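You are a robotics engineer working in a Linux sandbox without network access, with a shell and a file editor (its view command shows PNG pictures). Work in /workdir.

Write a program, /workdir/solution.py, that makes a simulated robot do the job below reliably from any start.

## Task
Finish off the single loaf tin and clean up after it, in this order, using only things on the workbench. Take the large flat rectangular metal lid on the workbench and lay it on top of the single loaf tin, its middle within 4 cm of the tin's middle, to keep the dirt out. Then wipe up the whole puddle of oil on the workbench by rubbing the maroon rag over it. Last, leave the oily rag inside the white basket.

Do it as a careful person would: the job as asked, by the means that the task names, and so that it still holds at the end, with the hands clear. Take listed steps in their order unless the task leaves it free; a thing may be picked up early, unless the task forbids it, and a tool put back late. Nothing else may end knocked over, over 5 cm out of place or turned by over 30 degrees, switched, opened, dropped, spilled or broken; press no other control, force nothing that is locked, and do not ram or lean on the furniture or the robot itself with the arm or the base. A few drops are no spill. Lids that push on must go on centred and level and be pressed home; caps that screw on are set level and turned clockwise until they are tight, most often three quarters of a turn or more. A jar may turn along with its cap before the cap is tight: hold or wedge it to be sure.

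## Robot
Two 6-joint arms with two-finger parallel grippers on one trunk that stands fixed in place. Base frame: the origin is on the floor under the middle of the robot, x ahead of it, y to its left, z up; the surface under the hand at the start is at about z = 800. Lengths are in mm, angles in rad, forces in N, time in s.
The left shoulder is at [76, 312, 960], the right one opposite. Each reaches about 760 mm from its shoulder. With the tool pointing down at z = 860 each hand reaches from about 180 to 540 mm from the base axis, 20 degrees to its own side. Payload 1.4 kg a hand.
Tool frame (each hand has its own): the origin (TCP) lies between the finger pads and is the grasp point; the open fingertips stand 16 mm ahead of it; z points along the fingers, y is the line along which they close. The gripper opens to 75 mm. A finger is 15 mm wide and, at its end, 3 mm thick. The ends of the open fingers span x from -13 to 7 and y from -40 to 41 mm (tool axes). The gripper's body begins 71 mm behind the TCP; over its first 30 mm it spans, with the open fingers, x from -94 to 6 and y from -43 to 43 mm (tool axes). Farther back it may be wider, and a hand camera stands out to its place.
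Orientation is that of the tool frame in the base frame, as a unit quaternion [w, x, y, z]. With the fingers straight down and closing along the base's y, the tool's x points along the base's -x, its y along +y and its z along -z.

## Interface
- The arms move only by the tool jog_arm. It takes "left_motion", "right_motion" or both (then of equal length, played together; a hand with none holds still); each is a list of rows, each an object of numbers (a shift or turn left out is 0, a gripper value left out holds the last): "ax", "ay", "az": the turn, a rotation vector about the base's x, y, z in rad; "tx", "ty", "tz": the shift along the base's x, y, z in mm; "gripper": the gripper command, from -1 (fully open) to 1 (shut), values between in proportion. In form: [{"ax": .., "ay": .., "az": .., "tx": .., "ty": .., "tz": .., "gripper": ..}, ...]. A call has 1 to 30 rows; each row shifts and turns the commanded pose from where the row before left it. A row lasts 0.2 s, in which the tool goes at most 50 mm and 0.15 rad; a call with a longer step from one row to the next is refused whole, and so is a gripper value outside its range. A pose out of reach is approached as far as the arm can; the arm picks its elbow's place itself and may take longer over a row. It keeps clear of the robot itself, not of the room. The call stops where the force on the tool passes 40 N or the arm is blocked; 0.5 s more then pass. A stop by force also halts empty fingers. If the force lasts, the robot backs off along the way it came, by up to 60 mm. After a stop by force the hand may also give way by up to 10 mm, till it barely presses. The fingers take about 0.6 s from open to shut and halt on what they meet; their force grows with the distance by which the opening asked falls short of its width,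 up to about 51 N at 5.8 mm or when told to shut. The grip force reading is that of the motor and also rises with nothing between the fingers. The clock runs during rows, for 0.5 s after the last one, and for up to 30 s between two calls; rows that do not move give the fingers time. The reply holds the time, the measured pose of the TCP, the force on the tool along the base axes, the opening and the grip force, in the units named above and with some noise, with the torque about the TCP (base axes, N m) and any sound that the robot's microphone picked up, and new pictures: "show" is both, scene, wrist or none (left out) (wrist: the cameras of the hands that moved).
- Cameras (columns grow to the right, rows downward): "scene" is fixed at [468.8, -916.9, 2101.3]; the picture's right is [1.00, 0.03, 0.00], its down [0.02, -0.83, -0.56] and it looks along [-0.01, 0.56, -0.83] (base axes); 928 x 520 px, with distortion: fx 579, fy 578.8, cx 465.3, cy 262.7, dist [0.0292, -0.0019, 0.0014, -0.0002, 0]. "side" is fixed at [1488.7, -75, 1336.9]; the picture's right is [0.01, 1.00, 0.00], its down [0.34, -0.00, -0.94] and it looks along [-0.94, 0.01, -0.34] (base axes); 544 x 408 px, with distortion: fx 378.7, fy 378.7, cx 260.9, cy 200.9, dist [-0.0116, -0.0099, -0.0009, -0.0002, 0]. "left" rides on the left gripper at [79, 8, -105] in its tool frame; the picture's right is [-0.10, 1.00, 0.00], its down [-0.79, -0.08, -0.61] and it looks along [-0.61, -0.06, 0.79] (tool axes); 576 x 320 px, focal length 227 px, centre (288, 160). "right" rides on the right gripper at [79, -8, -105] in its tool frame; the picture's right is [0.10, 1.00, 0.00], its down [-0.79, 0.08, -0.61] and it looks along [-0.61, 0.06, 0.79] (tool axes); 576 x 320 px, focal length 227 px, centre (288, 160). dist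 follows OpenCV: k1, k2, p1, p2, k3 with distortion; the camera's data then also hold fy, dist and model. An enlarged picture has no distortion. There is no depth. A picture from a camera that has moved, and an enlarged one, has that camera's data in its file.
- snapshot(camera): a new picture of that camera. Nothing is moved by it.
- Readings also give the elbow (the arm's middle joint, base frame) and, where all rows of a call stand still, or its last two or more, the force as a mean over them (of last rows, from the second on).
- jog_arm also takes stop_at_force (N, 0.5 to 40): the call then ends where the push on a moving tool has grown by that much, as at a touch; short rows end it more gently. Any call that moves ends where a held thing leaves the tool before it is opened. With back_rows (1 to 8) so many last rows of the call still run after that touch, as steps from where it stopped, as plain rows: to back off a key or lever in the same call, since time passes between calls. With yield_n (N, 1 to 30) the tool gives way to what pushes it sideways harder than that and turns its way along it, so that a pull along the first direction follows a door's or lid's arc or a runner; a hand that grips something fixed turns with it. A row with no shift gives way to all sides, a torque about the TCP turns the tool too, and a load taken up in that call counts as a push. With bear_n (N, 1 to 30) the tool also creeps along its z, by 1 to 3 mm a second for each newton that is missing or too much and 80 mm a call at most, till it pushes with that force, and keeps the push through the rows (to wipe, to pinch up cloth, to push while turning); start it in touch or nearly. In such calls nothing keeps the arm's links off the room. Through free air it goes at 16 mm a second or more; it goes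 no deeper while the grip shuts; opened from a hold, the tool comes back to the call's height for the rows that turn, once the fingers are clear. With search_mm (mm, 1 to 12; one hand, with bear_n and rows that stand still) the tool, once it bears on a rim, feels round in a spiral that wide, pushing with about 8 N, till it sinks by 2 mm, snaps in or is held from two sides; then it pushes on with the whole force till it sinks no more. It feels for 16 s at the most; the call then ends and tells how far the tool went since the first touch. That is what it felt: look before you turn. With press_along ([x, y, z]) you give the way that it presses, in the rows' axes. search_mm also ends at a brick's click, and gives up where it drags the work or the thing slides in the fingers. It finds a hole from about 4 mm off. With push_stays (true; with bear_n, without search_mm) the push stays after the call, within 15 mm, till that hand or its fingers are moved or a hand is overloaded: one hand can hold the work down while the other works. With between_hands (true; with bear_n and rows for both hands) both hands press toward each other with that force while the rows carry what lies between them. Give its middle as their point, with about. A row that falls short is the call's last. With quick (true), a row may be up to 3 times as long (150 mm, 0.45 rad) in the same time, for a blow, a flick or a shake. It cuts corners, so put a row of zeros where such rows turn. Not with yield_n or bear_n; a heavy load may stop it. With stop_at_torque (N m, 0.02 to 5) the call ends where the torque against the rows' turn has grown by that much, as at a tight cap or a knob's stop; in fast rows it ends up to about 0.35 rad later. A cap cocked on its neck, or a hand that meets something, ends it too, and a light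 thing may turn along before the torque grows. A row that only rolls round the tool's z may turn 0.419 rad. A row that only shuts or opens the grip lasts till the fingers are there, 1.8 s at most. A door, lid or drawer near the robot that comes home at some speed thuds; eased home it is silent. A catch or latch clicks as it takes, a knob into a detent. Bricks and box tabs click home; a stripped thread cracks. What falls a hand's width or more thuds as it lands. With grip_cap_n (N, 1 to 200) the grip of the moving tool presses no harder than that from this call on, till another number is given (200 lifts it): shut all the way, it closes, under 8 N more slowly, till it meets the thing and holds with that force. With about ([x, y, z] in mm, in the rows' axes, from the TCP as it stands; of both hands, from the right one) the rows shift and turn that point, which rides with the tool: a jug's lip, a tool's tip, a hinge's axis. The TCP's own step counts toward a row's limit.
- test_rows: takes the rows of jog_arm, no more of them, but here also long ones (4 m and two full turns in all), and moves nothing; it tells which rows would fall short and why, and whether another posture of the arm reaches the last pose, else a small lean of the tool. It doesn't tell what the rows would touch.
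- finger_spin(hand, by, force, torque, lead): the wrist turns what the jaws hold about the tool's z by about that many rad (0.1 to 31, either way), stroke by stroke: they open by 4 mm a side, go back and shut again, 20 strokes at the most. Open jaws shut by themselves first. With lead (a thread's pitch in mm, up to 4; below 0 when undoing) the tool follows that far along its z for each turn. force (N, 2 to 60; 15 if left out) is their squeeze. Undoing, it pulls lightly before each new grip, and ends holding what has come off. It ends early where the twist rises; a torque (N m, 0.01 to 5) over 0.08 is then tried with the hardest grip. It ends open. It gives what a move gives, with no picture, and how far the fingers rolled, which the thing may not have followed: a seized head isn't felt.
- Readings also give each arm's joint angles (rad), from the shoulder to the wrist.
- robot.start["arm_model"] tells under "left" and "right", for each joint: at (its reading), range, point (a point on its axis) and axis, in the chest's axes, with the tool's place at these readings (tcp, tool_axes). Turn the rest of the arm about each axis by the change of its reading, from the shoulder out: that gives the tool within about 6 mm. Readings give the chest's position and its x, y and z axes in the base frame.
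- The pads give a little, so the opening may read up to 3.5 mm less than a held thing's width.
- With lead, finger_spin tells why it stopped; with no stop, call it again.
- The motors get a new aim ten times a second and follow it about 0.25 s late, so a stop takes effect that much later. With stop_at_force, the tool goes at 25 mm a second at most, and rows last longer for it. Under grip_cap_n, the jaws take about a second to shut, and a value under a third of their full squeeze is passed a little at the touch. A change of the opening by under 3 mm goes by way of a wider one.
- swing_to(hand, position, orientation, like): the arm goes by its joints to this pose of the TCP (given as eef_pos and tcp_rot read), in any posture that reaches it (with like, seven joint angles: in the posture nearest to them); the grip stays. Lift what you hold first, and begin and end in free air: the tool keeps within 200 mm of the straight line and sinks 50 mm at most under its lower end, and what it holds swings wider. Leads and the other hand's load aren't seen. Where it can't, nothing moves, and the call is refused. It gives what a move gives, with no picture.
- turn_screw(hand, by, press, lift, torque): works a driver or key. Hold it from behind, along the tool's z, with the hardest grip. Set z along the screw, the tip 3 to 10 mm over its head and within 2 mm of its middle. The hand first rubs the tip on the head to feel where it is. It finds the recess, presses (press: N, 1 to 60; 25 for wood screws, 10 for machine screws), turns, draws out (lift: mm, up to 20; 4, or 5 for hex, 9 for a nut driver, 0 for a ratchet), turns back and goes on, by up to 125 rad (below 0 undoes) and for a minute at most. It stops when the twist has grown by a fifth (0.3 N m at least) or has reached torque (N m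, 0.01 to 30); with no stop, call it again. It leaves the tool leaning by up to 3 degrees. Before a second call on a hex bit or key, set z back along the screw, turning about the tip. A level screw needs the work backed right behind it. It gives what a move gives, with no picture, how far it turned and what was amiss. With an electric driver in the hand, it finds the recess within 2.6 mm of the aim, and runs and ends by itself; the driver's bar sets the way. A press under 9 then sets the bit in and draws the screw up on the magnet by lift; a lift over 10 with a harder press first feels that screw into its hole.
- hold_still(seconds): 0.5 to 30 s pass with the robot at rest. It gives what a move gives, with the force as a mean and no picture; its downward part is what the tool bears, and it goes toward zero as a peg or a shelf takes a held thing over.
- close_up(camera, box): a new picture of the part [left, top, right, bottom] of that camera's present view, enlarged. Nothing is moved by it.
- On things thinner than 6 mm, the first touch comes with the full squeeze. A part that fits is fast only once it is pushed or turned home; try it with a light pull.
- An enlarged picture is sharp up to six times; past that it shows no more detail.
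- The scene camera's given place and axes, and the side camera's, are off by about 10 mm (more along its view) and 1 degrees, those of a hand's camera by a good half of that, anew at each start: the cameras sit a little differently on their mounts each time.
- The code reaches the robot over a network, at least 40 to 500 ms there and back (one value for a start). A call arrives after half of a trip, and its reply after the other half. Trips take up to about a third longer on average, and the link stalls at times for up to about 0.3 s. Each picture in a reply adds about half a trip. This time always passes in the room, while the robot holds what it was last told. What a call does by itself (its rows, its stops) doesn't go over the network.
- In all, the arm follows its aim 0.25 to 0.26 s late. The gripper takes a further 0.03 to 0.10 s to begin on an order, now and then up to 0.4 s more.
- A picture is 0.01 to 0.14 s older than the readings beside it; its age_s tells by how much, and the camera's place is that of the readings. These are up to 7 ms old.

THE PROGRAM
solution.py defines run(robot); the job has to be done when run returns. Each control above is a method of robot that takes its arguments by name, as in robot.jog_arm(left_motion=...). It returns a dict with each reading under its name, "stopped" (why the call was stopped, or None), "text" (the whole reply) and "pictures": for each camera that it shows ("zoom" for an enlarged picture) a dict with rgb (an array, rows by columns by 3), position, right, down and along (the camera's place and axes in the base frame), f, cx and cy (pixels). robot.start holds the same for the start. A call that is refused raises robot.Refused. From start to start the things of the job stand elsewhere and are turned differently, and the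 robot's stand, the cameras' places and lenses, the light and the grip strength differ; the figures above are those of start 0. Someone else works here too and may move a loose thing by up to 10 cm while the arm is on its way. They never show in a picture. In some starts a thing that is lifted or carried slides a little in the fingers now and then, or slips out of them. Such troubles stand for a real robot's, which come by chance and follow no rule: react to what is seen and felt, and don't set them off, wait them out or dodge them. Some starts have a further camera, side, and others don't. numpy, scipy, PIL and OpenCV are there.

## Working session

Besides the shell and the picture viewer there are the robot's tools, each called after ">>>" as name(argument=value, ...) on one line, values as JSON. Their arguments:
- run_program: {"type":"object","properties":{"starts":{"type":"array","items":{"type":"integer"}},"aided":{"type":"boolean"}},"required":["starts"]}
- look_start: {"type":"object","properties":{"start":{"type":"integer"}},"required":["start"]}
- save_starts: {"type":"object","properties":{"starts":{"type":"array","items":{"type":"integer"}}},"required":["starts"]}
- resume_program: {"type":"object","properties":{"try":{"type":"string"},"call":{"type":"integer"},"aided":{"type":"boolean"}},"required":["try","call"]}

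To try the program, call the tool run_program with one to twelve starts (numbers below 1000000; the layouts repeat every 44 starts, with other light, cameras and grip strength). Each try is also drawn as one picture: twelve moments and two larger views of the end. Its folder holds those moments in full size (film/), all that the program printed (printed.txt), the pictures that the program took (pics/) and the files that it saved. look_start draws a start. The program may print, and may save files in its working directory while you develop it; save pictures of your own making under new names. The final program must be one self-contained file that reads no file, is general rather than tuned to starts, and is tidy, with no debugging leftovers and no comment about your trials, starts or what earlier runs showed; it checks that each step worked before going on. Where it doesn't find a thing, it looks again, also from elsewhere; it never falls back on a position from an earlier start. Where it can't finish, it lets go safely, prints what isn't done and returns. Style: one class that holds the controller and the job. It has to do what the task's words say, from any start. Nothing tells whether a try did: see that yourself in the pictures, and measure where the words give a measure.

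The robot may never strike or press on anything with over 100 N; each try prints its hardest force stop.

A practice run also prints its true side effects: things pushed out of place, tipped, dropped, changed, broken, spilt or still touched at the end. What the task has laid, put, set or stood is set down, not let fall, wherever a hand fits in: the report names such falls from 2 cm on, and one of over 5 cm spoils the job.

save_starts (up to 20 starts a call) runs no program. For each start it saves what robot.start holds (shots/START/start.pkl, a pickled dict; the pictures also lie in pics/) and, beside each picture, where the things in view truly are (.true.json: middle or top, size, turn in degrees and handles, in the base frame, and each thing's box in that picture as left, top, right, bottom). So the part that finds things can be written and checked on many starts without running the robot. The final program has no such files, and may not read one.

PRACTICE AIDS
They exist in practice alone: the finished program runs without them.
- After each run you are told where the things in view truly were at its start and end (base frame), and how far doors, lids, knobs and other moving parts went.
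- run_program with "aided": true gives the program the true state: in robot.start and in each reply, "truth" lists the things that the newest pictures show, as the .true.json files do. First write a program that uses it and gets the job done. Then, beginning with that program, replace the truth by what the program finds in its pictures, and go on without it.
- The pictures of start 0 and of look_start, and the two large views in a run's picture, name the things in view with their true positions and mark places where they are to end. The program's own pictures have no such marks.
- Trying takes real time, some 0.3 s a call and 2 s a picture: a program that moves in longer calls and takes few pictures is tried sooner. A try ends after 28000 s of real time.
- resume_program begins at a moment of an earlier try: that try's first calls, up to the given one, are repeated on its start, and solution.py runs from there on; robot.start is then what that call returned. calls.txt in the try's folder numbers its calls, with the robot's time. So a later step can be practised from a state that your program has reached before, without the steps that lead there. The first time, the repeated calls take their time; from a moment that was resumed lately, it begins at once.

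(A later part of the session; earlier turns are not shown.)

```bash
cd /workdir && cat src/c_see.py
```

```text
# ---------------------------------------------------------------- finding things

def hide_arms(pic, joints):
    """The picture with a mask over the parts that the arms may cover."""
    hidden = np.zeros(pic["rgb"].shape[:2], np.uint8)
    for hand, q in joints.items():
        points, rot = arm_points(hand, q)
        palm, camera = points[4] + rot @ [-44, 0, -85], points[4] + rot @ [65, 0, -110]
        links = [(points[0], points[1], 55), (points[1], points[2], 55), (points[2], points[3], 60),
                 (points[3], palm, 65), (palm, camera, 40), (palm, points[4], 42)]
        for a, b, radius in links:
            for point in np.linspace(a, b, 12):
                depth = max((point - pic["position"]) @ pic["along"], 100)
                cv2.circle(hidden, project(pic, point).astype(int).tolist(), int(radius * pic["f"] / depth), 255, -1)
    return dict(pic, hidden=hidden)


def hide_fingers(pic, tool, gap):
    """A hand camera's picture with a mask over the fingers and the gripper's body."""
    hidden = np.zeros(pic["rgb"].shape[:2], np.uint8)
    wedge = np.array([[7, 0, 16], [-8, 3, 16], [7, 30, -58], [7, 0, -58], [-88, 0, -58], [-88, 30, -58]]) + gap / 2 * Y
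    body = np.array([[x, y, -66] for x in (7, -60) for y in (-62, 62)] + [[7, y, -100] for y in (-62, 62)])
    for part in (wedge, wedge * [1, -1, 1], body):
        cv2.fillConvexPoly(hidden, cv2.convexHull(project(pic, placed(part, tool)).astype(np.int32)), 255)
    return dict(pic, hidden=cv2.dilate(hidden, np.ones((27, 27))))


def hide_lid(pic, lid):
    """The picture with the lid added to its mask."""
    hidden = pic["hidden"].copy()
    corners = np.vstack([rectangle(LID[0] + 10, LID[1] + 10, z) for z in (0, -LID[2])])
    cv2.fillConvexPoly(hidden, cv2.convexHull(project(pic, placed(corners, lid)).astype(np.int32)), 255)
    return dict(pic, hidden=hidden)


def camera_shift(pic, tool, gap):
    """How far a hand camera is from its given place, judged by where it shows the open fingertips."""
    tips = placed(np.array([[6.7, side * (gap / 2 + 1.6), 13.7] for side in (-1, 1)]), tool)
    level = cv2.GaussianBlur(pic["rgb"].max(-1).astype(np.float32), (0, 0), 0.7)
    rays = []
    for column, row in project(pic, tips).astype(int):
        patch = level[row - 30:row + 50, column - 30:column + 31]
        _, labels = cv2.connectedComponents(np.uint8(patch < (np.percentile(patch, 5) + np.median(patch[:40])) / 2))
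        rows, columns = np.nonzero(labels == 1 + np.argmax(np.bincount(labels[-1], minlength=2)[1:]))
        if len(rows) == 0 or rows.min() == 0:
            return np.zeros(3)
        tip = column - 30 + columns[rows <= rows.min() + 1].mean(), row - 30 + rows.min()
        rays.append(unit(np.array([tip[0] - pic["cx"], tip[1] - pic["cy"], pic["f"]]) @ camera_axes(pic)))
    across = [np.eye(3) - np.outer(ray, ray) for ray in rays]
    targets = np.concatenate([matrix @ tip for matrix, tip in zip(across, tips)])
    place, misfit = np.linalg.lstsq(np.vstack(across), targets, rcond=None)[:2]
    shift = (place - pic["position"]) @ tool[1]
    return shift if misfit.sum() < 6 and np.linalg.norm(shift) < 30 else np.zeros(3)


def bench_colour(pic):
    """The tint and brightness of the bare wood: the commonest colour on the bench that is near a light brown."""
    rgb, _, seen = top_view(pic, WORK_AREA[0] + 200 * Y, 400, 6)
    tints, wood = tint(rgb), np.array([0.2, 0.28])
    for width in (0.1, 0.07, 0.05, 0.04):
        weights = seen * np.exp(-((tints - wood) ** 2).sum(-1) / width ** 2) + 1e-9
        wood = np.tensordot(weights, tints) / weights.sum()
    return wood, np.average(rgb.mean(-1), weights=weights)


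def anywhere(kind):
    return at_height(WORK_AREA[0], TOP[kind]), WORK_AREA[1]


def find_rectangles(pic, kind, middle, within):
    """Level rectangles round middle, and at its height, that look like this kind: (score, pose), best first."""
    step = 6
    length, width = (2 * round(size / step / 2 - 0.5) + 1 for size in SIZE[kind][:2])
    rgb, points, seen = top_view(pic, middle, step * round((within + 270) / step), step)
    grey = greyness(rgb, pic["wood"])
    level = np.log((rgb.mean(-1) + 25) / (pic["light"] + 25))
    rough = np.clip(cv2.morphologyEx(level, cv2.MORPH_GRADIENT, np.ones((3, 3))) / 0.1 - 0.4, 0, 1)
    holes = np.clip(cv2.blur(cv2.morphologyEx(level, cv2.MORPH_BLACKHAT, np.ones((5, 5))), (5, 5)) / 0.05, 0, 1)
    light = np.clip(1 + 2 * level, 0, 1)
    inner = {"lid": grey * light * (1 - rough), "tin": grey, "basket": light * (1 + grey) * (1 + holes) / 4}[kind]
    rim = cv2.dilate(cv2.morphologyEx(level, cv2.MORPH_TOPHAT, np.ones((3, 3))), np.ones((3, 3))) / 0.3
    contrast, rim = (-level / 0.4, np.minimum(rim, 0.7)) if kind == "tin" else (level / 0.3, 0 * rim)
    layers = np.dstack([np.where(seen, grey, np.nan), contrast, rim, np.where(seen, inner, 0.5)]).astype(np.float32)
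    yaws, scores = np.arange(0, 180, 5.0), []
    for yaw in yaws:
        spin = cv2.getRotationMatrix2D([len(rgb) // 2] * 2, yaw, 1)
        turned = cv2.warpAffine(layers, spin, seen.shape)
        score = cv2.blur(turned[..., 3], (length - 6, width - 6)) ** 2
        for axis, half, run in ((1, length // 2, (1, width - 2)), (0, width // 2, (length - 2, 1))):
            for sign in (-1, 1):
                inside, on, outside = (np.roll(turned, sign * (half + k), axis) for k in (-2, 0, 3))
                edge = np.maximum(np.maximum(*cv2.split(inside - outside)[:2]), on[..., 2])
                score *= np.sqrt(cv2.blur(np.clip(np.nan_to_num(edge, nan=0.6), 0.15, 1), run))
        scores.append(cv2.warpAffine(cv2.blur(score, (3, 3)), cv2.invertAffineTransform(spin), seen.shape))
    score, best = np.max(scores, 0), np.radians(yaws[np.argmax(scores, 0)])
    peaks = (score == cv2.dilate(score, np.ones((15, 15)))) & (np.linalg.norm(points - middle, axis=-1) < within)
    peaks = sorted(map(tuple, np.argwhere(peaks & (points[..., 0] > BEAM[1, 0] + 150))), key=lambda p: -score[p])
    return [(score[p], (points[p], turn(best[p] * UP))) for p in peaks[:8]]


def maroon(rgb, wood):
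    red, yellow = np.moveaxis(tint(rgb) - wood, -1, 0)
    return (red > 0.15) & (yellow < -0.17)


def patches(mask, least):
    """The connected parts of a mask that have at least so many cells, the largest first."""
    count, labels, stats, _ = cv2.connectedComponentsWithStats(np.uint8(mask))
    return [labels == i for i in 1 + np.argsort(-stats[1:, 4]) if stats[i, 4] >= least]


def find_rag(pic, lid):
    """The points of the bench, or of the lid, that the rag covers, and how far each is from its edge; or None."""
    step, eye = 4, pic["position"]
    rgb, points, seen = top_view(pic, WORK_AREA[0] + RAG_HEIGHT * UP, WORK_AREA[1] + 100, step)
    mask = cv2.medianBlur(np.uint8(maroon(rgb, pic["wood"]) & seen), 5)
    for patch in patches(mask, 3000 / step ** 2):
        raised = along_ray(eye, points[patch] - eye, lid[0][2] + RAG_HEIGHT)
        on_lid = distance_from(raised, "lid", lid) < 0
        depth = step * cv2.distanceTransform(np.uint8(patch), cv2.DIST_L2, 5)[patch]
        return np.where(on_lid[:, None], raised, points[patch]) - RAG_HEIGHT * UP, depth
    return None


def oil_map(pic, middle, span, step):
    """The bench round middle: its points, how much oil tints each, and which of them show wood, dry or oily."""
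    rgb, points, seen = top_view(pic, middle, span, step)
    red, yellow = np.moveaxis(tint(cv2.GaussianBlur(rgb, (0, 0), 1.2)), -1, 0)
    wood_red, wood_yellow = pic["wood"]
    bench = seen & (abs(red - wood_red) < 0.13) & (abs(yellow - wood_yellow - 0.07) < 0.17)
    bench = cv2.erode(np.uint8(bench & (rgb.mean(-1) > 0.3 * pic["light"])), np.ones((1 + 12 // step,) * 2)) > 0
    return points, yellow * wood_red / wood_yellow - red, bench


def find_puddle(pic):
    """Points of the largest oily patch that has wood all round it; None if there is none."""
    step = 3
    points, oil, bench = oil_map(pic, WORK_AREA[0], WORK_AREA[1], step)
    in_reach = np.linalg.norm((points - arm_base("left"))[..., :2], axis=-1) < 720
    for patch in patches(bench & in_reach & (oil > 0.045), 1000 / step ** 2):
        around = (cv2.dilate(np.uint8(patch), np.ones((11, 11))) > 0) & ~patch
        if bench[around].mean() > 0.7 and np.median(oil[patch]) - np.median(oil[around]) > 0.045:
            return points[patch]
    return None


def find_smears(pic, middle):
    """The points round middle that are oily, down to single drops; None if that place is hidden."""
    points, oil, bench = oil_map(pic, middle, 90, 1)
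    if bench[40:-40, 40:-40].mean() < 0.97:
        return None
    low, usual = np.percentile(oil[bench], [16, 50])
    smears = patches(bench & (oil - usual > np.clip(3.3 * (usual - low), 0.033, 0.045)), 3)
    return points[np.any([np.zeros_like(bench), *smears], axis=0)]


def bench_edge(pic, point):
    """The x of the bench's near edge, level with a point on the bench."""
    points, _, bench = oil_map(pic, point, 330, 6)
    beside = abs(points[:, 0, 1] - point[1]) < 120
    xs = points[0, (bench[beside].mean(0) > 0.3) & (points[0, :, 0] > BEAM[1, 0]), 0]
    return xs.min(initial=point[0] - 40)


# ---------------------------------------------------------------- poses for the job

def facing(pose, direction):
    """The pose of an oblong thing, turned end for end if need be so that its x leads this way."""
    return pose if pose[1][:, 0] @ direction > 0 else (pose[0], pose[1] * [-1, -1, 1])


def lid_grip(slant, aside):
    """A pinch of the lid's free end with the fingers above and below it, slanting across its length."""
    z = turn(-slant * UP) @ X
    return np.array([22 - LID[0] / 2, aside, -1]), np.column_stack([np.cross(UP, z), UP, z])


def over_tin(tin, along, near, far, yaw=0.0):
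    """The lid shifted along the tin, with its near and far end so high over the rim, turned about its near end."""
    rot = turn(yaw * UP) @ turn((near - far) / LID[0] * Y)
    return combined(tin, (np.array([along - LID[0] / 2, 0, near]) + LID[0] / 2 * rot[:, 0], rot))


def pointing_down(hand, pos, lean):
    """The tool at pos, leaning its fingertips away from the arm's base by so many rad."""
    return np.array(pos, float), turn(heading(pos - arm_base(hand)) * UP) @ turn((np.pi - lean) * Y)


def distance_from(points, kind, pose):
    """How far points are from a thing's outline, seen from above; negative inside it."""
    beyond = abs(placed(points, inverse(pose))[..., :2]) - np.array(SIZE[kind][:2]) / 2
    return np.linalg.norm(np.maximum(beyond, 0), axis=-1) + np.minimum(beyond.max(-1), 0)


def strokes_over(points, axis):
    """The turning points of strokes to and fro along x or y that cover these points."""
    low, high = points.min(0), points.max(0)
    ends = [low[axis] - 58, high[axis] + 58]
    lines = np.linspace(low[1 - axis] - 25, high[1 - axis] + 25, int((high - low)[1 - axis] / 18) + 4)
    corners = np.array([(end, line) for i, line in enumerate(lines) for end in ends[::(-1) ** i]])
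    return corners[:, ::(-1) ** axis]
```

```bash
cd /workdir && head -330 src/d_ctl.py
```

```text
# ---------------------------------------------------------------- the robot and its job

class Failed(Exception):
    """A step did not work."""


class Job:
    PARK = np.array([-1.4, -0.2, 1.8, 1.0, np.pi / 2, 0.0])
    LOOKOUT = np.array([0.2, -0.1, 1.3, 1.45, np.pi / 2, 0.0])

    def __init__(self, robot):
        self.robot = robot
        self.readings = dict(robot.start)
        self.aim = {hand: self.joints(hand) for hand in SIDE}
        self.joint_error = {hand: np.zeros(6) for hand in SIDE}
        self.base_error = {hand: np.zeros(3) for hand in SIDE}
        self.mount_error = {hand: camera_shift(robot.start["pictures"][hand], self.pose(hand), self.gap(hand))
                            for hand in SIDE}
        self.fixed = {name: pic for name, pic in robot.start["pictures"].items() if name not in SIDE}
        self.camera_error = {name: np.zeros(6) for name in self.fixed}
        self.shut = {hand: False for hand in SIDE}
        self.colours = {name: bench_colour(pic) for name, pic in robot.start["pictures"].items()}
        self.things = {}
        self.round_tin = self.puddle = self.edge = None
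        self.hold = self.first_hold = self.lid_source = None
        self.overshoot = 10

    # ------------------------------------------------------------ arms

    def joints(self, hand):
        return np.array(self.readings[hand + "_joint angles"])[[0, 1, 3, 4, 5, 6]]

    def gap(self, hand):
        return self.readings[hand + "_finger_gap"]

    def holding(self, hand):
        return self.shut[hand] and self.gap(hand) > 0.7

    def pose_at(self, hand, q):
        """Where the tool truly is when the joints read q."""
        pos, rot = tool_pose(hand, q + self.joint_error[hand])
        return pos + self.base_error[hand], rot

    def solve(self, hand, pose):
        """The readings that bring the tool nearest to this pose, and the reach that is to spare in mm."""
        pos = pose[0] - self.base_error[hand]
        q = joints_for(hand, pos, pose[1])
        short = pos - tool_pose(hand, q)[0]
        pos, rot = tool_pose(hand, q - self.joint_error[hand])
        q = joints_for(hand, pos + short, rot)
        points, _ = arm_points(hand, q)
        return q, UPPER_ARM + FOREARM - np.linalg.norm(points[2] - points[0]) - np.linalg.norm(pos + short - points[4])

    def joints_at(self, hand, pose):
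        """The readings that put the tool at this pose, leant about the TCP where the wrist would meet its end."""
        for _ in range(12):
            q, spare = self.solve(hand, pose)
            beyond = q[3] - np.clip(q[3], *LIMITS[3])
            if abs(beyond) < 1e-3:
                break
            pose = pose[0], turn(-0.6 * beyond * turn(-SIDE[hand] * q[0] * UP) @ Y) @ pose[1]
        if spare < -25 or to_limits(q).min() < -0.025:
            raise Failed(f"the {hand} arm cannot reach where it has to go")
        return q

    def leeway(self, hand, pose):
        """How easy a pose is for the arm: 1 or more with room in every joint, 0 at a limit, negative beyond."""
        q, spare = self.solve(hand, pose)
        return min(spare / 15, (to_limits(q) / [0.15, 0.15, 0.1, 0.15, 0.25, 0.15]).min())

    def pose(self, hand):
        return self.pose_at(hand, self.joints(hand))

    def aimed(self, hand):
        return self.pose_at(hand, self.aim[hand])

    def follow(self, hand, path, step=45, gap=None, rest=0):
        """Go along a dense path of joint readings in rows of at most step mm, then stand for rest rows."""
        poses = [tool_pose(hand, q) for q in [self.aim[hand], *path]]

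        def change(a, b):
            return np.r_[b[0] - a[0], turn_vector(b[1] @ a[1].T)]

        stops = poses[:1]
        for pose, after in zip(poses[1:], poses[2:]):
            if (np.linalg.norm(change(stops[-1], after).reshape(2, 3), axis=1) * [1, 310]).max() > step:
                stops.append(pose)
        stops += poses[-1:] * (1 + rest)
        rows = [dict(zip(("tx", "ty", "tz", "ax", "ay", "az"), change(a, b).tolist())) for a, b in zip(stops, stops[1:])]
        if gap is not None:
            rows[0]["gripper"] = 1 - 2 * gap / 75
            self.shut[hand] = gap == 0
        for first in range(0, len(rows), 30):
            reply = self.robot.jog_arm(**{hand + "_motion": rows[first:first + 30]})
            self.readings.update(reply)
            trouble = reply["stopped"] or next((key for key in reply if "out of reach" in key), None)
            if trouble:
                self.aim[hand] = self.joints(hand)
                raise Failed(f"the {hand} arm stopped: {trouble}")
        self.aim[hand] = path[-1]

    def move(self, hand, *poses, step=25, **how):
        """Go in straight lines through these poses."""
        path = []
        for (pos, rot), (next_pos, next_rot) in zip((self.aimed(hand), *poses), poses):
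            change = np.r_[next_pos - pos, turn_vector(next_rot @ rot.T)]
            count = int(8 * max(np.linalg.norm(change[:3]), 310 * np.linalg.norm(change[3:])) / step) + 2
            path += [self.joints_at(hand, nudged((pos, rot), change * t)) for t in np.linspace(0, 1, count)]
        self.follow(hand, path, step, **how)

    def shift(self, hand, by, **how):
        pos, rot = self.aimed(hand)
        self.move(hand, (pos + by, rot), **how)

    def swing(self, hand, q, **how):
        """Go by the joints, through free air."""
        self.follow(hand, np.linspace(self.aim[hand], q, 500), **how)

    def settle(self, hand, pose, tolerance=3):
        """Take out what the soft joints leave between the tool and this pose."""
        for _ in range(3):
            pos, rot = self.pose(hand)
            miss = np.r_[pose[0] - pos, turn_vector(pose[1] @ rot.T)]
            if np.linalg.norm(miss[:3]) < tolerance:
                break
            self.move(hand, nudged(self.aimed(hand), 0.8 * miss))

    def grip(self, hand, gap):
        self.follow(hand, [self.aim[hand]], gap=gap, rest=4)

    def park(self, hand):
        """Rise clear of the things on the bench and swing aside, out of the cameras' way."""
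        q = self.aim[hand].copy()
        while tool_pose(hand, q)[0][2] < 1020 and q[1] > -0.6:
            q[1] -= 0.02
        if q[1] != self.aim[hand][1]:
            self.swing(hand, q, step=30)
        if not np.allclose(q, self.PARK):
            self.swing(hand, self.PARK)

    def withdraw(self, hand):
        """Draw empty fingers back from whatever they may be under, and park."""
        pos, rot = self.aimed(hand)
        if pos[2] < BENCH + 140 and self.leeway(hand, (pos - 50 * rot[:, 2], rot)) > 0:
            self.shift(hand, -50 * rot[:, 2], step=15)
        self.park(hand)

    # ------------------------------------------------------------ eyes

    def prepared(self, camera, pic):
        """A camera's picture with its true place, the bench's colour and what the arms hide."""
        if camera in SIDE:
            read, true = tool_pose(camera, self.joints(camera)), self.pose(camera)
            place = placed(placed(pic["position"], inverse(read)) + self.mount_error[camera], true)
            pic = corrected(pic, np.r_[place - pic["position"], turn_vector(true[1] @ read[1].T)])
            pic = hide_fingers(pic, true, self.gap(camera))
        else:
            joints = {hand: self.joints(hand) + self.joint_error[hand] for hand in SIDE}
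            pic = hide_arms(corrected(pic, self.camera_error[camera]), joints)
        return dict(pic, wood=self.colours[camera][0], light=self.colours[camera][1], camera=camera)

    def picture(self, camera):
        return self.prepared(camera, self.robot.snapshot(camera=camera)["pictures"][camera])

    def close_up(self, camera, points, margin=60):
        """An enlarged picture from a fixed camera that takes in these points and a margin in mm."""
        whole = corrected(self.fixed[camera], self.camera_error[camera])
        pixels = project(whole, points)
        margin = margin * whole["f"] / np.linalg.norm(np.mean(points, axis=0) - whole["position"])
        size = np.array(whole["rgb"].shape[1::-1])
        low = np.clip(pixels.min(0) - margin, 0, size - 24)
        high = np.clip(pixels.max(0) + margin, low + 24, size)
        reply = self.robot.close_up(camera=camera, box=np.r_[low, high].astype(int).tolist())
        return self.prepared(camera, reply["pictures"]["zoom"])

    def without_lid(self, pic, kind):
        """The picture with the lid masked if the loaf tin is sought, since the two look alike."""
        return hide_lid(pic, self.things["lid"]) if kind == "tin" and "lid" in self.things else pic

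    def close_up_of(self, camera, kind, pose):
        corners = placed(rectangle(*SIZE[kind][:2]), pose)
        return self.without_lid(self.picture(camera) if camera in SIDE else self.close_up(camera, corners), kind)

    def true_camera(self, camera, known):
        """Correct a fixed camera's place by the robot's beam and by the things of known size and height.

        Unless their places are known, the things are moved along with the camera's rays.
        """
        beam = self.close_up(camera, np.array([[x, y, BEAM[1, 2]] for x in BEAM[:, 0] for y in BEAM[:, 1]]))
        pieces = box_outline(beam, *BEAM, 40)
        views = [(beam, "beam", lambda x: project(corrected(beam, x[:6]), pieces))]
        kinds = list(self.things)

        def pose_of(kind, x):
            pos, rot = self.things[kind]
            ray, eye = turn(x[3:6]) @ (pos - beam["position"]), beam["position"] + x[:3]
            slide_x, slide_y, yaw = x[6:].reshape(-1, 3)[kinds.index(kind)]
            return (pos if known else along_ray(eye, ray, TOP[kind])) + [slide_x, slide_y, 0], turn(yaw * UP) @ rot

        def view_of(kind):
            pic = self.close_up_of(camera, kind, self.things[kind])
            return pic, kind, lambda x: outline(corrected(pic, x[:6]), kind, pose_of(kind, x))

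        slack = [0.5, 0.5, 0.003] if known else [5, 5, 0.03]
        x, _ = fit_edges(views + [view_of(kind) for kind in kinds], [14] * 3 + [0.015] * 3 + slack * len(kinds))
        self.camera_error[camera] += x[:6]
        self.things = {kind: pose_of(kind, x) for kind in kinds}

    def true_arm(self, hand, kind, pose):
        """Correct an arm's readings by what its camera shows of a thing whose pose is known."""
        pic, q, tool = self.picture(hand), self.joints(hand), self.pose(hand)

        def draw(x):
            pos, rot = tool_pose(hand, q + x[:6])
            return outline(pic, kind, combined(tool, combined(inverse((pos + x[6:], rot)), pose)))

        x, (share,) = fit_edges([(pic, kind, draw)], [0.04, 0.04, 0.06, 0.085, 0.085, 0.085, 9, 9, 7])
        if share < 0.7:
            raise Failed(f"the {hand} hand's camera does not show the {kind}")
        self.joint_error[hand], self.base_error[hand] = x[:6], x[6:]

    def search(self, pic, kind, middle, within):
        """The lid, tin or basket round middle, and level at its height, in a picture; None if it does not show."""
        basket = self.things.get("basket") if kind == "tin" else None
        for score, guess in find_rectangles(self.without_lid(pic, kind), kind, middle, within):
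            if score < 0.25 or (basket and distance_from(guess[0], "basket", basket) < 25):
                continue
            slide = 25 if kind == "basket" else 12
            close = self.close_up_of(pic["camera"], kind, guess)
            (pos, rot), (share,) = measure([close], kind, guess, [slide, slide, 12, 0.015, 0.015, 0.05])
            if share > 0.7:
                pos = along_ray(pic["position"], pos - pic["position"], middle[2])
                return facing((pos, turn(heading(rot[:, 0]) * UP)), X + Y)
        return None

    def look_for(self, name, find):
        """What find makes of the first picture in which it finds anything, from one viewpoint after another."""
        for camera in ["scene", *self.fixed, *(hand for hand in SIDE if not self.holding(hand))]:
            if camera in SIDE:
                self.park(camera)
                self.swing(camera, self.LOOKOUT, gap=4, rest=1)
            found = find(self.picture(camera))
            if camera in SIDE:
                self.park(camera)
            if found is not None:
                return found
        raise Failed(f"no camera shows the {name}")

    def locate(self, kind):
        """Find the lid, tin or basket afresh: round its last place if it has one, else anywhere."""
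        area = (self.things[kind][0], 200) if kind in self.things else anywhere(kind)
        self.things[kind] = self.look_for(kind, lambda pic: self.search(pic, kind, *area))
        return self.things[kind]

    def locate_lid_at_any_height(self):
        """Find the lid once it has been in the hand: on the loaf tin, on the round tin or on the bench."""
        def find(pic):
            best, best_shares = None, [0]
            for z in (TOP["tin"] + 4, TOP["lid"], BENCH + LID[2]):
                guess = self.search(pic, "lid", at_height(self.things["lid"][0], z), 300)
                if guess is None:
                    continue
                pics = [self.close_up_of(camera, "lid", guess) for camera in {pic["camera"]: pic, **self.fixed}]
                lid, shares = measure(pics, "lid", guess, [8, 8, 8, 0.03, 0.03, 0.03])
                if max(shares) > 0.75 and sum(shares) > sum(best_shares) + 0.15:
                    best, best_shares = lid, shares
                if np.mean(best_shares) > 0.85:
                    break
            return best

        self.things["lid"] = self.look_for("lid", find)
        return self.things["lid"]

    def seems_moved(self, kind):
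        """Whether a thing's edges are missing from its last place, as far as that place can be seen."""
        missing = []
        for camera in self.fixed:
            pic = self.close_up_of(camera, kind, self.things[kind])
            ends = outline(pic, kind, self.things[kind])
            missing += list(edges_near(pic, kind, ends, 5)[2].max(1)[in_view(pic, ends).all(1)] < 0.25)
            if len(missing) > 12:
                break
        return sum(missing) > max(3, 0.35 * len(missing))

    def place_of(self, kind):
        """A thing's last place if the cameras bear it out, else its new one."""
        return self.locate(kind) if kind not in self.things or self.seems_moved(kind) else self.things[kind]

    def survey(self):
        """Clear the cameras' view, find the things, and correct the cameras' places."""
        for hand in SIDE:
            self.park(hand)
        pic = self.picture("scene")
        for kind in TOP:
            pose = self.search(pic, kind, *anywhere(kind))
            if pose is not None:
                self.things[kind] = pose
        self.true_camera("scene", known=False)
        if "side" in self.fixed:
            self.true_camera("side", known=True)
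        self.round_tin = self.locate("lid")[0]

    # ------------------------------------------------------------ the lid

    def lid_approach(self, lid, grip):
        """Tool poses for a grip: looking at the lid, ready at its side or end, pinching it, and lifting it."""
        def shifted(x, y, z):
            return combined(lid, (grip[0] + [x, y, z], grip[1]))

        aside = grip[0][1]
        ready = max(shifted(-58, 0, 4), shifted(-20, 100 - aside, -7), key=lambda pose: self.leeway("left", pose))
        return shifted(5, 80 - aside, 125), ready, shifted(0, 0, 0), shifted(0, 0, 70)

    def plan_lid_grip(self, lid, tin):
        """The level pinch on the lid's near end, in the lid's frame, that leaves the joints most room."""
        def merit(choice):
            slant, aside = choice
            grip = lid_grip(slant, aside)
            taking = min(self.leeway("left", pose) for pose in self.lid_approach(lid, grip))
            laying = min(self.leeway("left", combined(pose, grip)) for pose in lay_poses)
            return 1.5 * min(taking, 1) + min(laying, 1) - 0.4 * abs(slant - 0.75) - 0.004 * abs(aside)

        lay_poses = over_tin(tin, 15, 40, 40), over_tin(tin, -15, 20, 0)
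        choices = [(slant, aside) for slant in np.arange(0.4, 1.4, 0.05) for aside in range(-30, 41, 10)]
        return lid_grip(*max(choices, key=merit))

    def still_there(self, kind):
        before = self.things[kind]
```

```bash
cd /workdir && tail -n +331 src/d_ctl.py; cat dbg.py mk.sh sm.sh lg.sh
```

```text
        if np.linalg.norm(self.place_of(kind)[0] - before[0]) > 5:
            raise Failed(f"the {kind} is no longer where it was")

    def take_lid(self, lid, tin):
        """Pinch the lid's overhanging near end from above and below, and lift it."""
        look, beside, pinch, lifted = self.lid_approach(lid, self.plan_lid_grip(lid, tin))
        self.swing("left", self.joints_at("left", look), gap=4, rest=1)
        self.still_there("lid")
        self.true_arm("left", "lid", lid)
        self.move("left", (beside[0] + 70 * UP, beside[1]), gap=64)
        self.still_there("lid")
        self.move("left", beside)
        self.still_there("lid")
        self.shift("left", at_height(pinch[0] - beside[0], 0), step=15)
        self.settle("left", pinch)
        self.grip("left", 0)
        self.lid_source = lid
        self.hold = self.first_hold = combined(inverse(self.pose("left")), lid)
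        if not self.holding("left"):
            raise Failed("the pinch missed the lid")
        self.shift("left", lifted[0] - pinch[0], step=10)

    def held_lid(self):
        return combined(self.pose("left"), self.hold)

    def see_held_lid(self):
        """Measure how the lid sits in the hand, searching more widely if it has slid."""
        self.things["lid"] = expected = self.held_lid()
        if not self.holding("left"):
            raise Failed("the lid is not in the hand")
        expected[0][2] = combined(self.pose("left"), self.first_hold)[0][2]
        pics = [self.close_up_of(camera, "lid", expected) for camera in self.fixed]
        for spread, needed in (([6, 6, 5, 0.04, 0.04, 0.04], 0.9), ([15, 15, 10, 0.06, 0.08, 0.1], 0.75),
                               ([35, 35, 20, 0.08, 0.12, 0.2], 0.65)):
            lid, shares = measure(pics, "lid", expected, spread)
            if max(shares) > needed:
                self.hold, self.things["lid"] = combined(inverse(self.pose("left")), lid), lid
                return lid
        raise Failed("the cameras do not show the lid in the hand")

    def steer_lid(self, *poses, **how):
        """Move the held lid through these poses, allowing for the arm's present sag."""
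        handle = combined(inverse(self.held_lid()), self.aimed("left"))
        self.move("left", *(combined(pose, handle) for pose in poses), **how)

    def carry_lid(self, goal, share=1.0):
        """Swing the lid, level and above the tins, this share of the way to over a goal, and see how it sits."""
        lid = self.held_lid()
        start, end = (at_height(placed(-LID[0] / 2 * X, pose), TOP["tin"] + 65) for pose in (lid, goal))
        yaw, end_yaw = heading(lid[1][:, 0]), heading(goal[1][:, 0])
        turns = [(t, turn((yaw + (end_yaw - yaw) * t ** 1.3) * UP)) for t in np.linspace(0, share, 9)]
        self.steer_lid(*((start + t * (end - start) + LID[0] / 2 * rot[:, 0], rot) for t, rot in turns), step=22)
        self.see_held_lid()

    def bring_lid(self):
        """Carry the lid over the loaf tin. If the tin seems to have moved, draw back for a clear look at it."""
        self.see_held_lid()
        for share in (0.5, 1):
            self.carry_lid(self.things["tin"], share)
            if self.seems_moved("tin"):
                self.carry_lid((self.round_tin, turn(1.3 * UP)))
                self.carry_lid(self.locate("tin"))
                break

    def lay_lid(self, tin):
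        """Dip the far end just beyond the rim, work it till its flange drops over, and draw it home."""
        def heights():
            return placed(np.array([-X, X]) * LID[0] / 2, self.held_lid())[:, 2] - tin[0][2]

        for near, far in ((35, 35), (28, 20), (22, -8)):
            self.steer_lid(over_tin(tin, self.overshoot, near, far), step=8)
            self.see_held_lid()
        for sway in (0.04, 0.06, 0.08):
            near = max(heights()[0] - 1, 22)
            self.steer_lid(*(over_tin(tin, self.overshoot, near, -5, yaw) for yaw in (sway, -sway, 0)), step=5)
            self.see_held_lid()
            if heights()[1] < 5:
                break
        self.steer_lid(over_tin(tin, -8, max(heights()[0] - 4, 18), 0), step=5)

    def release_lid(self):
        """Slip the fingers out from the lid's near end. If the lid comes along, they end up holding it again."""
        self.things["lid"] = lid = self.held_lid()
        self.shift("left", 8 * UP, gap=18, step=3, rest=1)
        self.shift("left", -65 * at_height(lid[1][:, 0], 0) - 8 * UP, step=8)
        self.grip("left", 0)
        if self.holding("left"):
            self.overshoot = min(self.overshoot + 6, 22)
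            raise Failed("the lid came along with the fingers")
        self.shift("left", 60 * UP, step=20)
        self.park("left")

    def lid_is_on(self):
        """Whether the lid lies level on the loaf tin's rim, centred and in line with it."""
        pos, rot = combined(inverse(self.things["tin"]), self.locate_lid_at_any_height())
        return np.linalg.norm(pos[:2]) < 28 and abs(pos[2]) < 25 and abs(rot[0, 0]) > np.cos(0.15)

    def cover_tin(self):
        if not self.holding("left"):
            self.withdraw("left")
            if self.lid_source and self.lid_is_on():
                return
            lid = self.place_of("lid")
            if placed(-LID[0] / 2 * X, lid)[2] < BENCH + 70:
                raise Failed("the lid lies too low for the fingers to get under it")
            self.take_lid(lid, self.place_of("tin"))
        self.bring_lid()
        self.lay_lid(self.things["tin"])
        self.release_lid()
        if not self.lid_is_on():
            raise Failed("the lid does not lie on the tin")

    # ------------------------------------------------------------ the rag

    def down(self, hand, pos):
        """The tool at pos, as nearly upright as the joints allow."""
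        poses = [pointing_down(hand, pos, lean) for lean in np.arange(0.2, 1.5, 0.02)]
        return max(poses, key=lambda pose: min(self.leeway(hand, pose), 0.7))

    def room(self, points):
        """How far these points are from the tins' and the basket's walls; ample if they are above them."""
        round_tin = np.linalg.norm((points - self.round_tin)[..., :2], axis=-1) - ROUND_TIN[0]
        tin, basket = (distance_from(points, kind, self.things[kind]) for kind in ("tin", "basket"))
        return np.where(points[..., 2] > TOP["tin"], 200, np.min([round_tin, tin, abs(basket + 12) - 12], axis=0))

    def pinch_room(self, hand, points, reach=PINCH_REACH):
        """How much reach and room are to spare, in mm, when this hand pinches at each of these points."""
        out = (points - arm_base(hand)) * [1, 1, 0]
        far = np.linalg.norm(out, axis=-1)
        wrist = points - unit(out) * np.interp(far, [520, 650], [100, 130])[:, None]
        return np.min([reach - far, far - 230, self.room(points) - 65, self.room(wrist) - 45], axis=0)

    def bench_spots(self):
        return np.array([[x, y, BENCH] for x in np.arange(self.edge + 60, 760, 15) for y in range(-400, 601, 15)])

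    def see_rag(self):
        return self.look_for("rag", lambda pic: find_rag(pic, self.things["lid"]))

    def rag_pinch(self, hand, rag, reach=PINCH_REACH):
        """The best point of the rag for this hand, and the margin that it leaves in mm."""
        points, depth = rag
        margin = np.minimum(depth - 15, self.pinch_room(hand, points, reach))
        best = np.argmax(np.minimum(margin, 30) + 0.05 * depth)
        return points[best], margin[best]

    def go_to_height(self, hand, z):
        here = self.aimed(hand)[0]
        self.move(hand, *(self.down(hand, pos) for pos in np.linspace(here, at_height(here, z), 5)), step=22)

    def press_down(self, hand, above, depth):
        """From a pose 60 mm above a surface, press on it till it holds the soft arm back by depth mm."""
        self.move(hand, above)
        self.settle(hand, above, 6)
        self.shift(hand, -20 * UP, step=10)
        free = self.pose(hand)[0][2] - self.aimed(hand)[0][2]
        short = 25
        for _ in range(6):
            self.shift(hand, -short * UP, step=8)
            short = depth - (self.pose(hand)[0][2] - self.aimed(hand)[0][2] - free)
            if short < 3:
                return
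        raise Failed(f"the {hand} hand feels nothing under it")

    def draw_rag_in(self, hand, point):
        """Press one fingertip on a rag that lies too far away to pinch, and pull it nearer."""
        pos, rot = pointing_down(hand, point + 60 * UP, 1.0)
        poses = [(pos - 39 * rot[:, 0], rot @ turn(roll * UP)) for roll in (np.pi / 2, -np.pi / 2)]
        above = max(poses, key=lambda pose: self.room(at_height(placed(HAND_CAMERA, pose), BENCH)))
        self.swing(hand, self.joints_at(hand, (above[0] + 120 * UP, above[1])), gap=75)
        self.press_down(hand, above, 14)
        self.shift(hand, -130 * unit(at_height(rot[:, 2], 0)), step=12)
        self.shift(hand, 150 * UP)
        self.park(hand)

    def take_rag(self, hand):
        """Pinch the rag where it is easy to reach, and raise the pinch a little."""
        rag = self.see_rag()
        (point, margin), (far_point, far_margin) = self.rag_pinch(hand, rag), self.rag_pinch(hand, rag, TOUCH_REACH)
        if margin < min(-5, far_margin):
            self.draw_rag_in(hand, far_point)
            rag = self.see_rag()
            point, margin = self.rag_pinch(hand, rag)
        if margin < -25:
            raise Failed("there is no room to pinch the rag")
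        self.swing(hand, self.joints_at(hand, self.down(hand, at_height(point, BENCH + 250))), gap=55)
        self.go_to_height(hand, point[2] + 120)
        now = find_rag(self.picture("scene"), self.things["lid"])
        if now is not None and np.mean(cKDTree(rag[0]).query(now[0])[0] > 15) > 0.08:
            raise Failed("the rag is no longer where it was")
        self.press_down(hand, self.down(hand, point + 60 * UP), 14)
        self.grip(hand, 0)
        self.go_to_height(hand, point[2] + 70)
        if not self.holding(hand):
            raise Failed("the pinch missed the rag")

    def carry_rag(self, hand, point, height):
        """Lift the rag to this height over the bench and take it over a point."""
        here = self.aimed(hand)[0]
        top, end = at_height(here, BENCH + height), at_height(point, BENCH + height)
        way = np.r_[np.linspace(here, top, 5)[1:], np.linspace(top, end, 5)[1:]]
        self.move(hand, *(self.down(hand, pos) for pos in way), step=28, rest=2)
        if not self.holding(hand):
            raise Failed("the rag is not in the hand")

    def lay_rag(self, hand, height):
        """Lower the rag till the pinch is this high over the bench, let go, and take the hand away."""
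        self.go_to_height(hand, BENCH + height)
        self.grip(hand, 60)
        self.go_to_height(hand, BENCH + 190)
        self.park(hand)

    def rub(self, hand, oil):
        """Rub the rag over these points of the bench, first along x and then along y."""
        middle = (oil.min(0) + oil.max(0)) / 2
        self.carry_rag(hand, middle, 250)
        self.go_to_height(hand, BENCH + 80)
        self.press_down(hand, self.down(hand, middle + 60 * UP), 12)
        z = self.aimed(hand)[0][2]
        corners = np.r_[strokes_over(oil, 0), strokes_over(oil, 1), [middle[:2]]]
        self.move(hand, *(self.down(hand, at_height(corner, z)) for corner in corners), step=20)

    def oil_left(self, hand):
        """Hold the rag where it does not hide the wiped place, and return the points that are still oily."""
        middle, eye = self.puddle.mean(0), self.fixed["scene"]["position"]

        def out_of_sight(spot):
            points, _ = arm_points(hand, self.solve(hand, self.down(hand, spot + 270 * UP))[0])
            chain = np.vstack([points, spot])
            off = np.linalg.norm(np.cross(np.linspace(chain[:-1], chain[1:], 6) - middle, unit(eye - middle)), axis=-1)
            return min(off.min(), 200) - 0.1 * np.linalg.norm(spot - middle)

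        spots = self.bench_spots()[::7]
        spots = spots[(spots[:, 0] > self.edge + 110) & (self.pinch_room(hand, spots) > 0)]
        while len(spots):
            spot = max(spots, key=out_of_sight)
            self.carry_rag(hand, spot, 270)
            smears = self.see_oil()
            if smears is not None:
                return smears
            spots = spots[np.linalg.norm(spots - spot, axis=-1) > 150]
        raise Failed("the wiped place is hidden")

    def see_oil(self):
        middle = self.puddle.mean(0)
        return find_smears(self.close_up("scene", middle + rectangle(180, 180), 10), middle)

    def rag_hand(self):
        """The hand that holds the rag. If neither does, both are taken out of the way."""
        for hand in SIDE:
            if self.holding(hand):
                return hand
        for hand in SIDE:
            self.withdraw(hand)
        return None

    def wipe_oil(self):
        hand = self.rag_hand()
        if self.puddle is None:
            self.puddle = self.look_for("puddle", find_puddle)
            self.edge = bench_edge(self.picture("scene"), self.puddle.mean(0))
        if hand is None:
            self.place_of("basket")
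            rag = self.see_rag()
            hand = max(SIDE, key=lambda hand: min(
                self.rag_pinch(hand, rag)[1], self.pinch_room(hand, self.puddle, PINCH_REACH - 50).min(), 0))
            self.take_rag(hand)
        oil = self.puddle
        for _ in range(4):
            self.rub(hand, oil)
            oil = self.oil_left(hand)
            if len(oil) == 0:
                return
        if len(oil) > WOOD_MARK:
            raise Failed("there is still oil on the bench")

    def put_rag_between_hands(self, hand):
        """Lay the rag on the bench where either hand reaches it."""
        spots = self.bench_spots()
        margin = np.min([self.pinch_room(each, spots) for each in SIDE] + [spots[:, 0] - self.edge - 80], axis=0)
        self.carry_rag(hand, spots[np.argmax(margin)], 270)
        self.lay_rag(hand, 35)

    def rag_is_in(self):
        return np.percentile(distance_from(self.see_rag()[0], "basket", self.place_of("basket")), 99) < 0

    def stow_rag(self):
        if self.rag_hand() is None:
            if self.rag_is_in():
                return
            rag = self.see_rag()
            self.take_rag(max(("right", "left"), key=lambda hand: min(self.rag_pinch(hand, rag)[1], 0)))
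        if self.holding("left"):
            self.put_rag_between_hands("left")
            self.take_rag("right")
        self.carry_rag("right", self.place_of("basket")[0], 440)
        self.still_there("basket")
        self.lay_rag("right", 60)
        if not self.rag_is_in():
            raise Failed("the rag is not inside the basket")

    # ------------------------------------------------------------ the whole job

    def look_over(self):
        """With the hands clear, see that the earlier steps still hold."""
        if not self.lid_is_on():
            raise Failed("the lid no longer lies on the tin")
        smears = self.see_oil()
        if smears is not None and len(smears) > WOOD_MARK:
            raise Failed("there is oil on the bench again")

    def let_go(self):
        """Set down what is held, the lid where it came from and the rag on the bench, and clear the hands."""
        for hand in SIDE:
            if self.holding(hand) and self.puddle is not None:
                self.put_rag_between_hands(hand)
            elif self.holding(hand):
                pos, rot = self.lid_source
                self.carry_lid(self.lid_source)
                self.steer_lid((pos + 3 * UP, rot), step=8)
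                self.grip(hand, 50)
                self.shift(hand, -58 * rot[:, 0], step=15)
            self.withdraw(hand)

    def attempt(self, step, tries):
        for _ in range(tries):
            try:
                step()
                return True
            except (Failed, self.robot.Refused) as trouble:
                print(f"{step.__name__}: {trouble}")
        return False

    def work(self):
        steps = [("finding the things", self.survey, 2), ("laying the lid on the loaf tin", self.cover_tin, 6),
                 ("wiping up the oil", self.wipe_oil, 5), ("leaving the rag in the basket", self.stow_rag, 6),
                 ("seeing that everything still holds", self.look_over, 2)]
        for done, (_, step, tries) in enumerate(steps):
            if not self.attempt(step, tries):
                self.attempt(self.let_go, 3)
                print("Not done:", "; ".join(name for name, _, _ in steps[done:]))
                return
        print("Done: the lid is on the loaf tin, the oil is wiped up, and the rag is in the basket.")


def run(robot):
    Job(robot).work()


# ======== debug wrapper (practice only)
import pickle, traceback
np.set_printoptions(precision=1, suppress=True, linewidth=220)
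NAME={'lid':'large tin lid','tin':'large loaf tin','basket':'white basket','rag':'maroon rag'}
LOG=[]; KEEP={}
def log(*a):
    LOG.append(f"{SPY.t:6.1f} #{SPY.n} "+' '.join(f'{x:.2f}' if isinstance(x,(float,np.floating)) else str(x) for x in a))
class Spy:
    def __init__(s,robot):
        s.r=robot; s.start=robot.start; s.Refused=robot.Refused; s.T={}; s.t=0; s.n=0; s.calls=[]; s.note(robot.start)
    def note(s,r):
        for t in r.get('truth',[]):
            o=s.T.get(t['name']); s.T[t['name']]=t
            if o and 'centre' in t and 'centre' in o and np.linalg.norm(np.subtract(o['centre'],t['centre']))>(20 if 'rag' in t['name'] else 10) and not (('lid' in t['name'] or 'rag' in t['name']) and KEEP.get('held')):
                log('MOVED',t['name'],o['centre'],'->',t['centre'],'yaw',o.get('yaw'),t.get('yaw'),'tilt',t.get('tilt'))
        if 'left_finger_gap' in r: KEEP['held']='job' in KEEP and any(KEEP['job'].shut.values())
        s.t=r.get('t',s.t)
    def __getattr__(s,name):
        def call(**kw):
            r=getattr(s.r,name)(**kw); s.note(r); s.n+=1; s.calls.append((name,kw,r))
            if r.get('stopped') or any('reach' in k or 'sound' in k or 'heard' in k for k in r): log('!!',r.get('stopped'),{k:r[k] for k in r if 'reach' in k or 'sound' in k or 'heard' in k})
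            return r
        return call
def tpose(kind):
    t=SPY.T.get(NAME[kind])
    if t is None: return None
    c=np.array(t['centre'],float); c[2]+=SIZE[kind][2]/2
    return c,turn(np.radians(t['yaw']+(0 if kind=='basket' else 90))*UP),t['tilt']
def ang(R): return np.degrees([heading(R[:,0]),np.arcsin(R[2,0]),np.arcsin(R[2,1])])
def vs(kind,pose):
    if pose is None: return f'{kind} None'
    t=tpose(kind); m=90 if kind=='basket' else 180
    return f'{kind} {pose[0]} ypr {ang(pose[1])}'+('' if t is None else f' err {pose[0]-t[0]} yaw {(ang(pose[1])[0]-ang(t[1])[0]+m/2)%m-m/2:.1f} truetilt {t[2]}')
def deg(x): return np.r_[x[:3],np.degrees(x[3:6])]
_fit=fit_edges
def fit_edges(views,spread):
    r=_fit(views,spread); KEEP['share']=(np.array(r[1])*100).astype(int); return r
def wrap(name,after):
    f=getattr(Job,name,None)
    if f is None: return
    def g(j,*a,**k):
        KEEP['job']=j; r=f(j,*a,**k)
        try: log(name,*after(j,r,*a))
        except Exception as e: log(name,'logfail',repr(e))
        return r
    setattr(Job,name,g)
def short(kind,pose):
    t=tpose(kind)
    return f'{kind} {pose[0]} {ang(pose[1])}'+('' if t is None else f' err {pose[0]-t[0]}')
def ends(j,l): return placed(placed(np.array([[-168,0,0],[168,0,0]]),l),inverse(j.things['tin']))
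def ragt():
    t=SPY.T.get('maroon rag'); return '' if t is None else f"rag {t['centre']} top {t['top_z']}"
def hs(j,h): return f"p {j.pose(h)[0]} aim {j.aimed(h)[0]} lean {np.degrees(np.arccos(-j.pose(h)[1][2,2])):.0f} F {j.readings[h+'_force']} gap {j.gap(h)}"
wrap('locate',lambda j,r,k,*a:(short(k,r),KEEP['share']))
wrap('true_camera',lambda j,r,c:(c,deg(j.camera_error[c]),KEEP['share'],*[f'{k} {(j.things[k][0]-tpose(k)[0])[:2]}' for k in j.things if tpose(k) and c=='scene']))
wrap('true_arm',lambda j,r,h,*a:(np.degrees(j.joint_error[h]),j.base_error[h],KEEP['share'],j.mount_error[h]))
wrap('see_held_lid',lambda j,r,*a:(*ends(j,r),'roll',ang(r[1])[2],'tcp',inverse(j.hold)[0],KEEP['share'],'err',r[0]-tpose('lid')[0] if tpose('lid') else ''))
wrap('press_down',lambda j,r,h,*a:(hs(j,h),))
wrap('take_rag',lambda j,r,h:(hs(j,h),ragt()))
wrap('carry_rag',lambda j,r,h,*a:(hs(j,h),))
wrap('rub',lambda j,r,h,oil:(h,oil.min(0)[:2],oil.max(0)[:2],'edge',j.edge,hs(j,h)))
wrap('see_oil',lambda j,r,*a:('hidden',) if r is None else (len(r),r.mean(0) if len(r) else ''))
wrap('seems_moved',lambda j,r,k:(k,r))
wrap('rag_pinch',lambda j,r,h,*a:(h,r[0],r[1]))
wrap('lid_is_on',lambda j,r:(r,short('lid',j.things['lid']),KEEP['share']))
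_print=print
def print(*a): _print(*a); log('PRINT',*a)
_run=run
def run(robot):
    global SPY
    SPY=Spy(robot)
    try: _run(SPY)
    except Exception: log(traceback.format_exc())
    finally:
        open('log.txt','w').write('\n'.join(LOG)+'\n')
        if type(robot).__name__!='Replay':
            for _,_,r in SPY.calls:
                for p in r.get('pictures',{}).values(): p['rgb']=cv2.imencode('.png',p['rgb'])[1]
            pickle.dump((robot.start,SPY.calls),open('rec.pkl','wb'))
#!/bin/bash
# mk.sh [test files]: practice build
cd /workdir; cat src/[a-d]_*.py "$@" dbg.py > solution.py; python3 -m py_compile solution.py
#!/bin/bash
# short summary of a run: anything unusual
for d in /workdir/runs/$1_*/; do echo "== $(basename $d): $(grep -c see_held $d/log.txt) looks; oil $(grep see_oil $d/log.txt | awk '{print $4}' | tr '\n' ' ') $(grep 'PRINT\|MOVED\|!!\|moved .* True\|Error' $d/log.txt | grep -v 'PRINT Done' | tr -s ' ' | cut -c1-150 | head -${2:-6})"; done
#!/bin/bash
# lg.sh run [grep-v pattern]
for d in /workdir/runs/$1*/; do echo "== $(basename $d)"; grep -v '^ *File\|^    [a-z_~]\|^ *[~^]*$' $d/log.txt | grep -v "${2:-zzzz}" | tr -s ' ' | cut -c1-190; done
```

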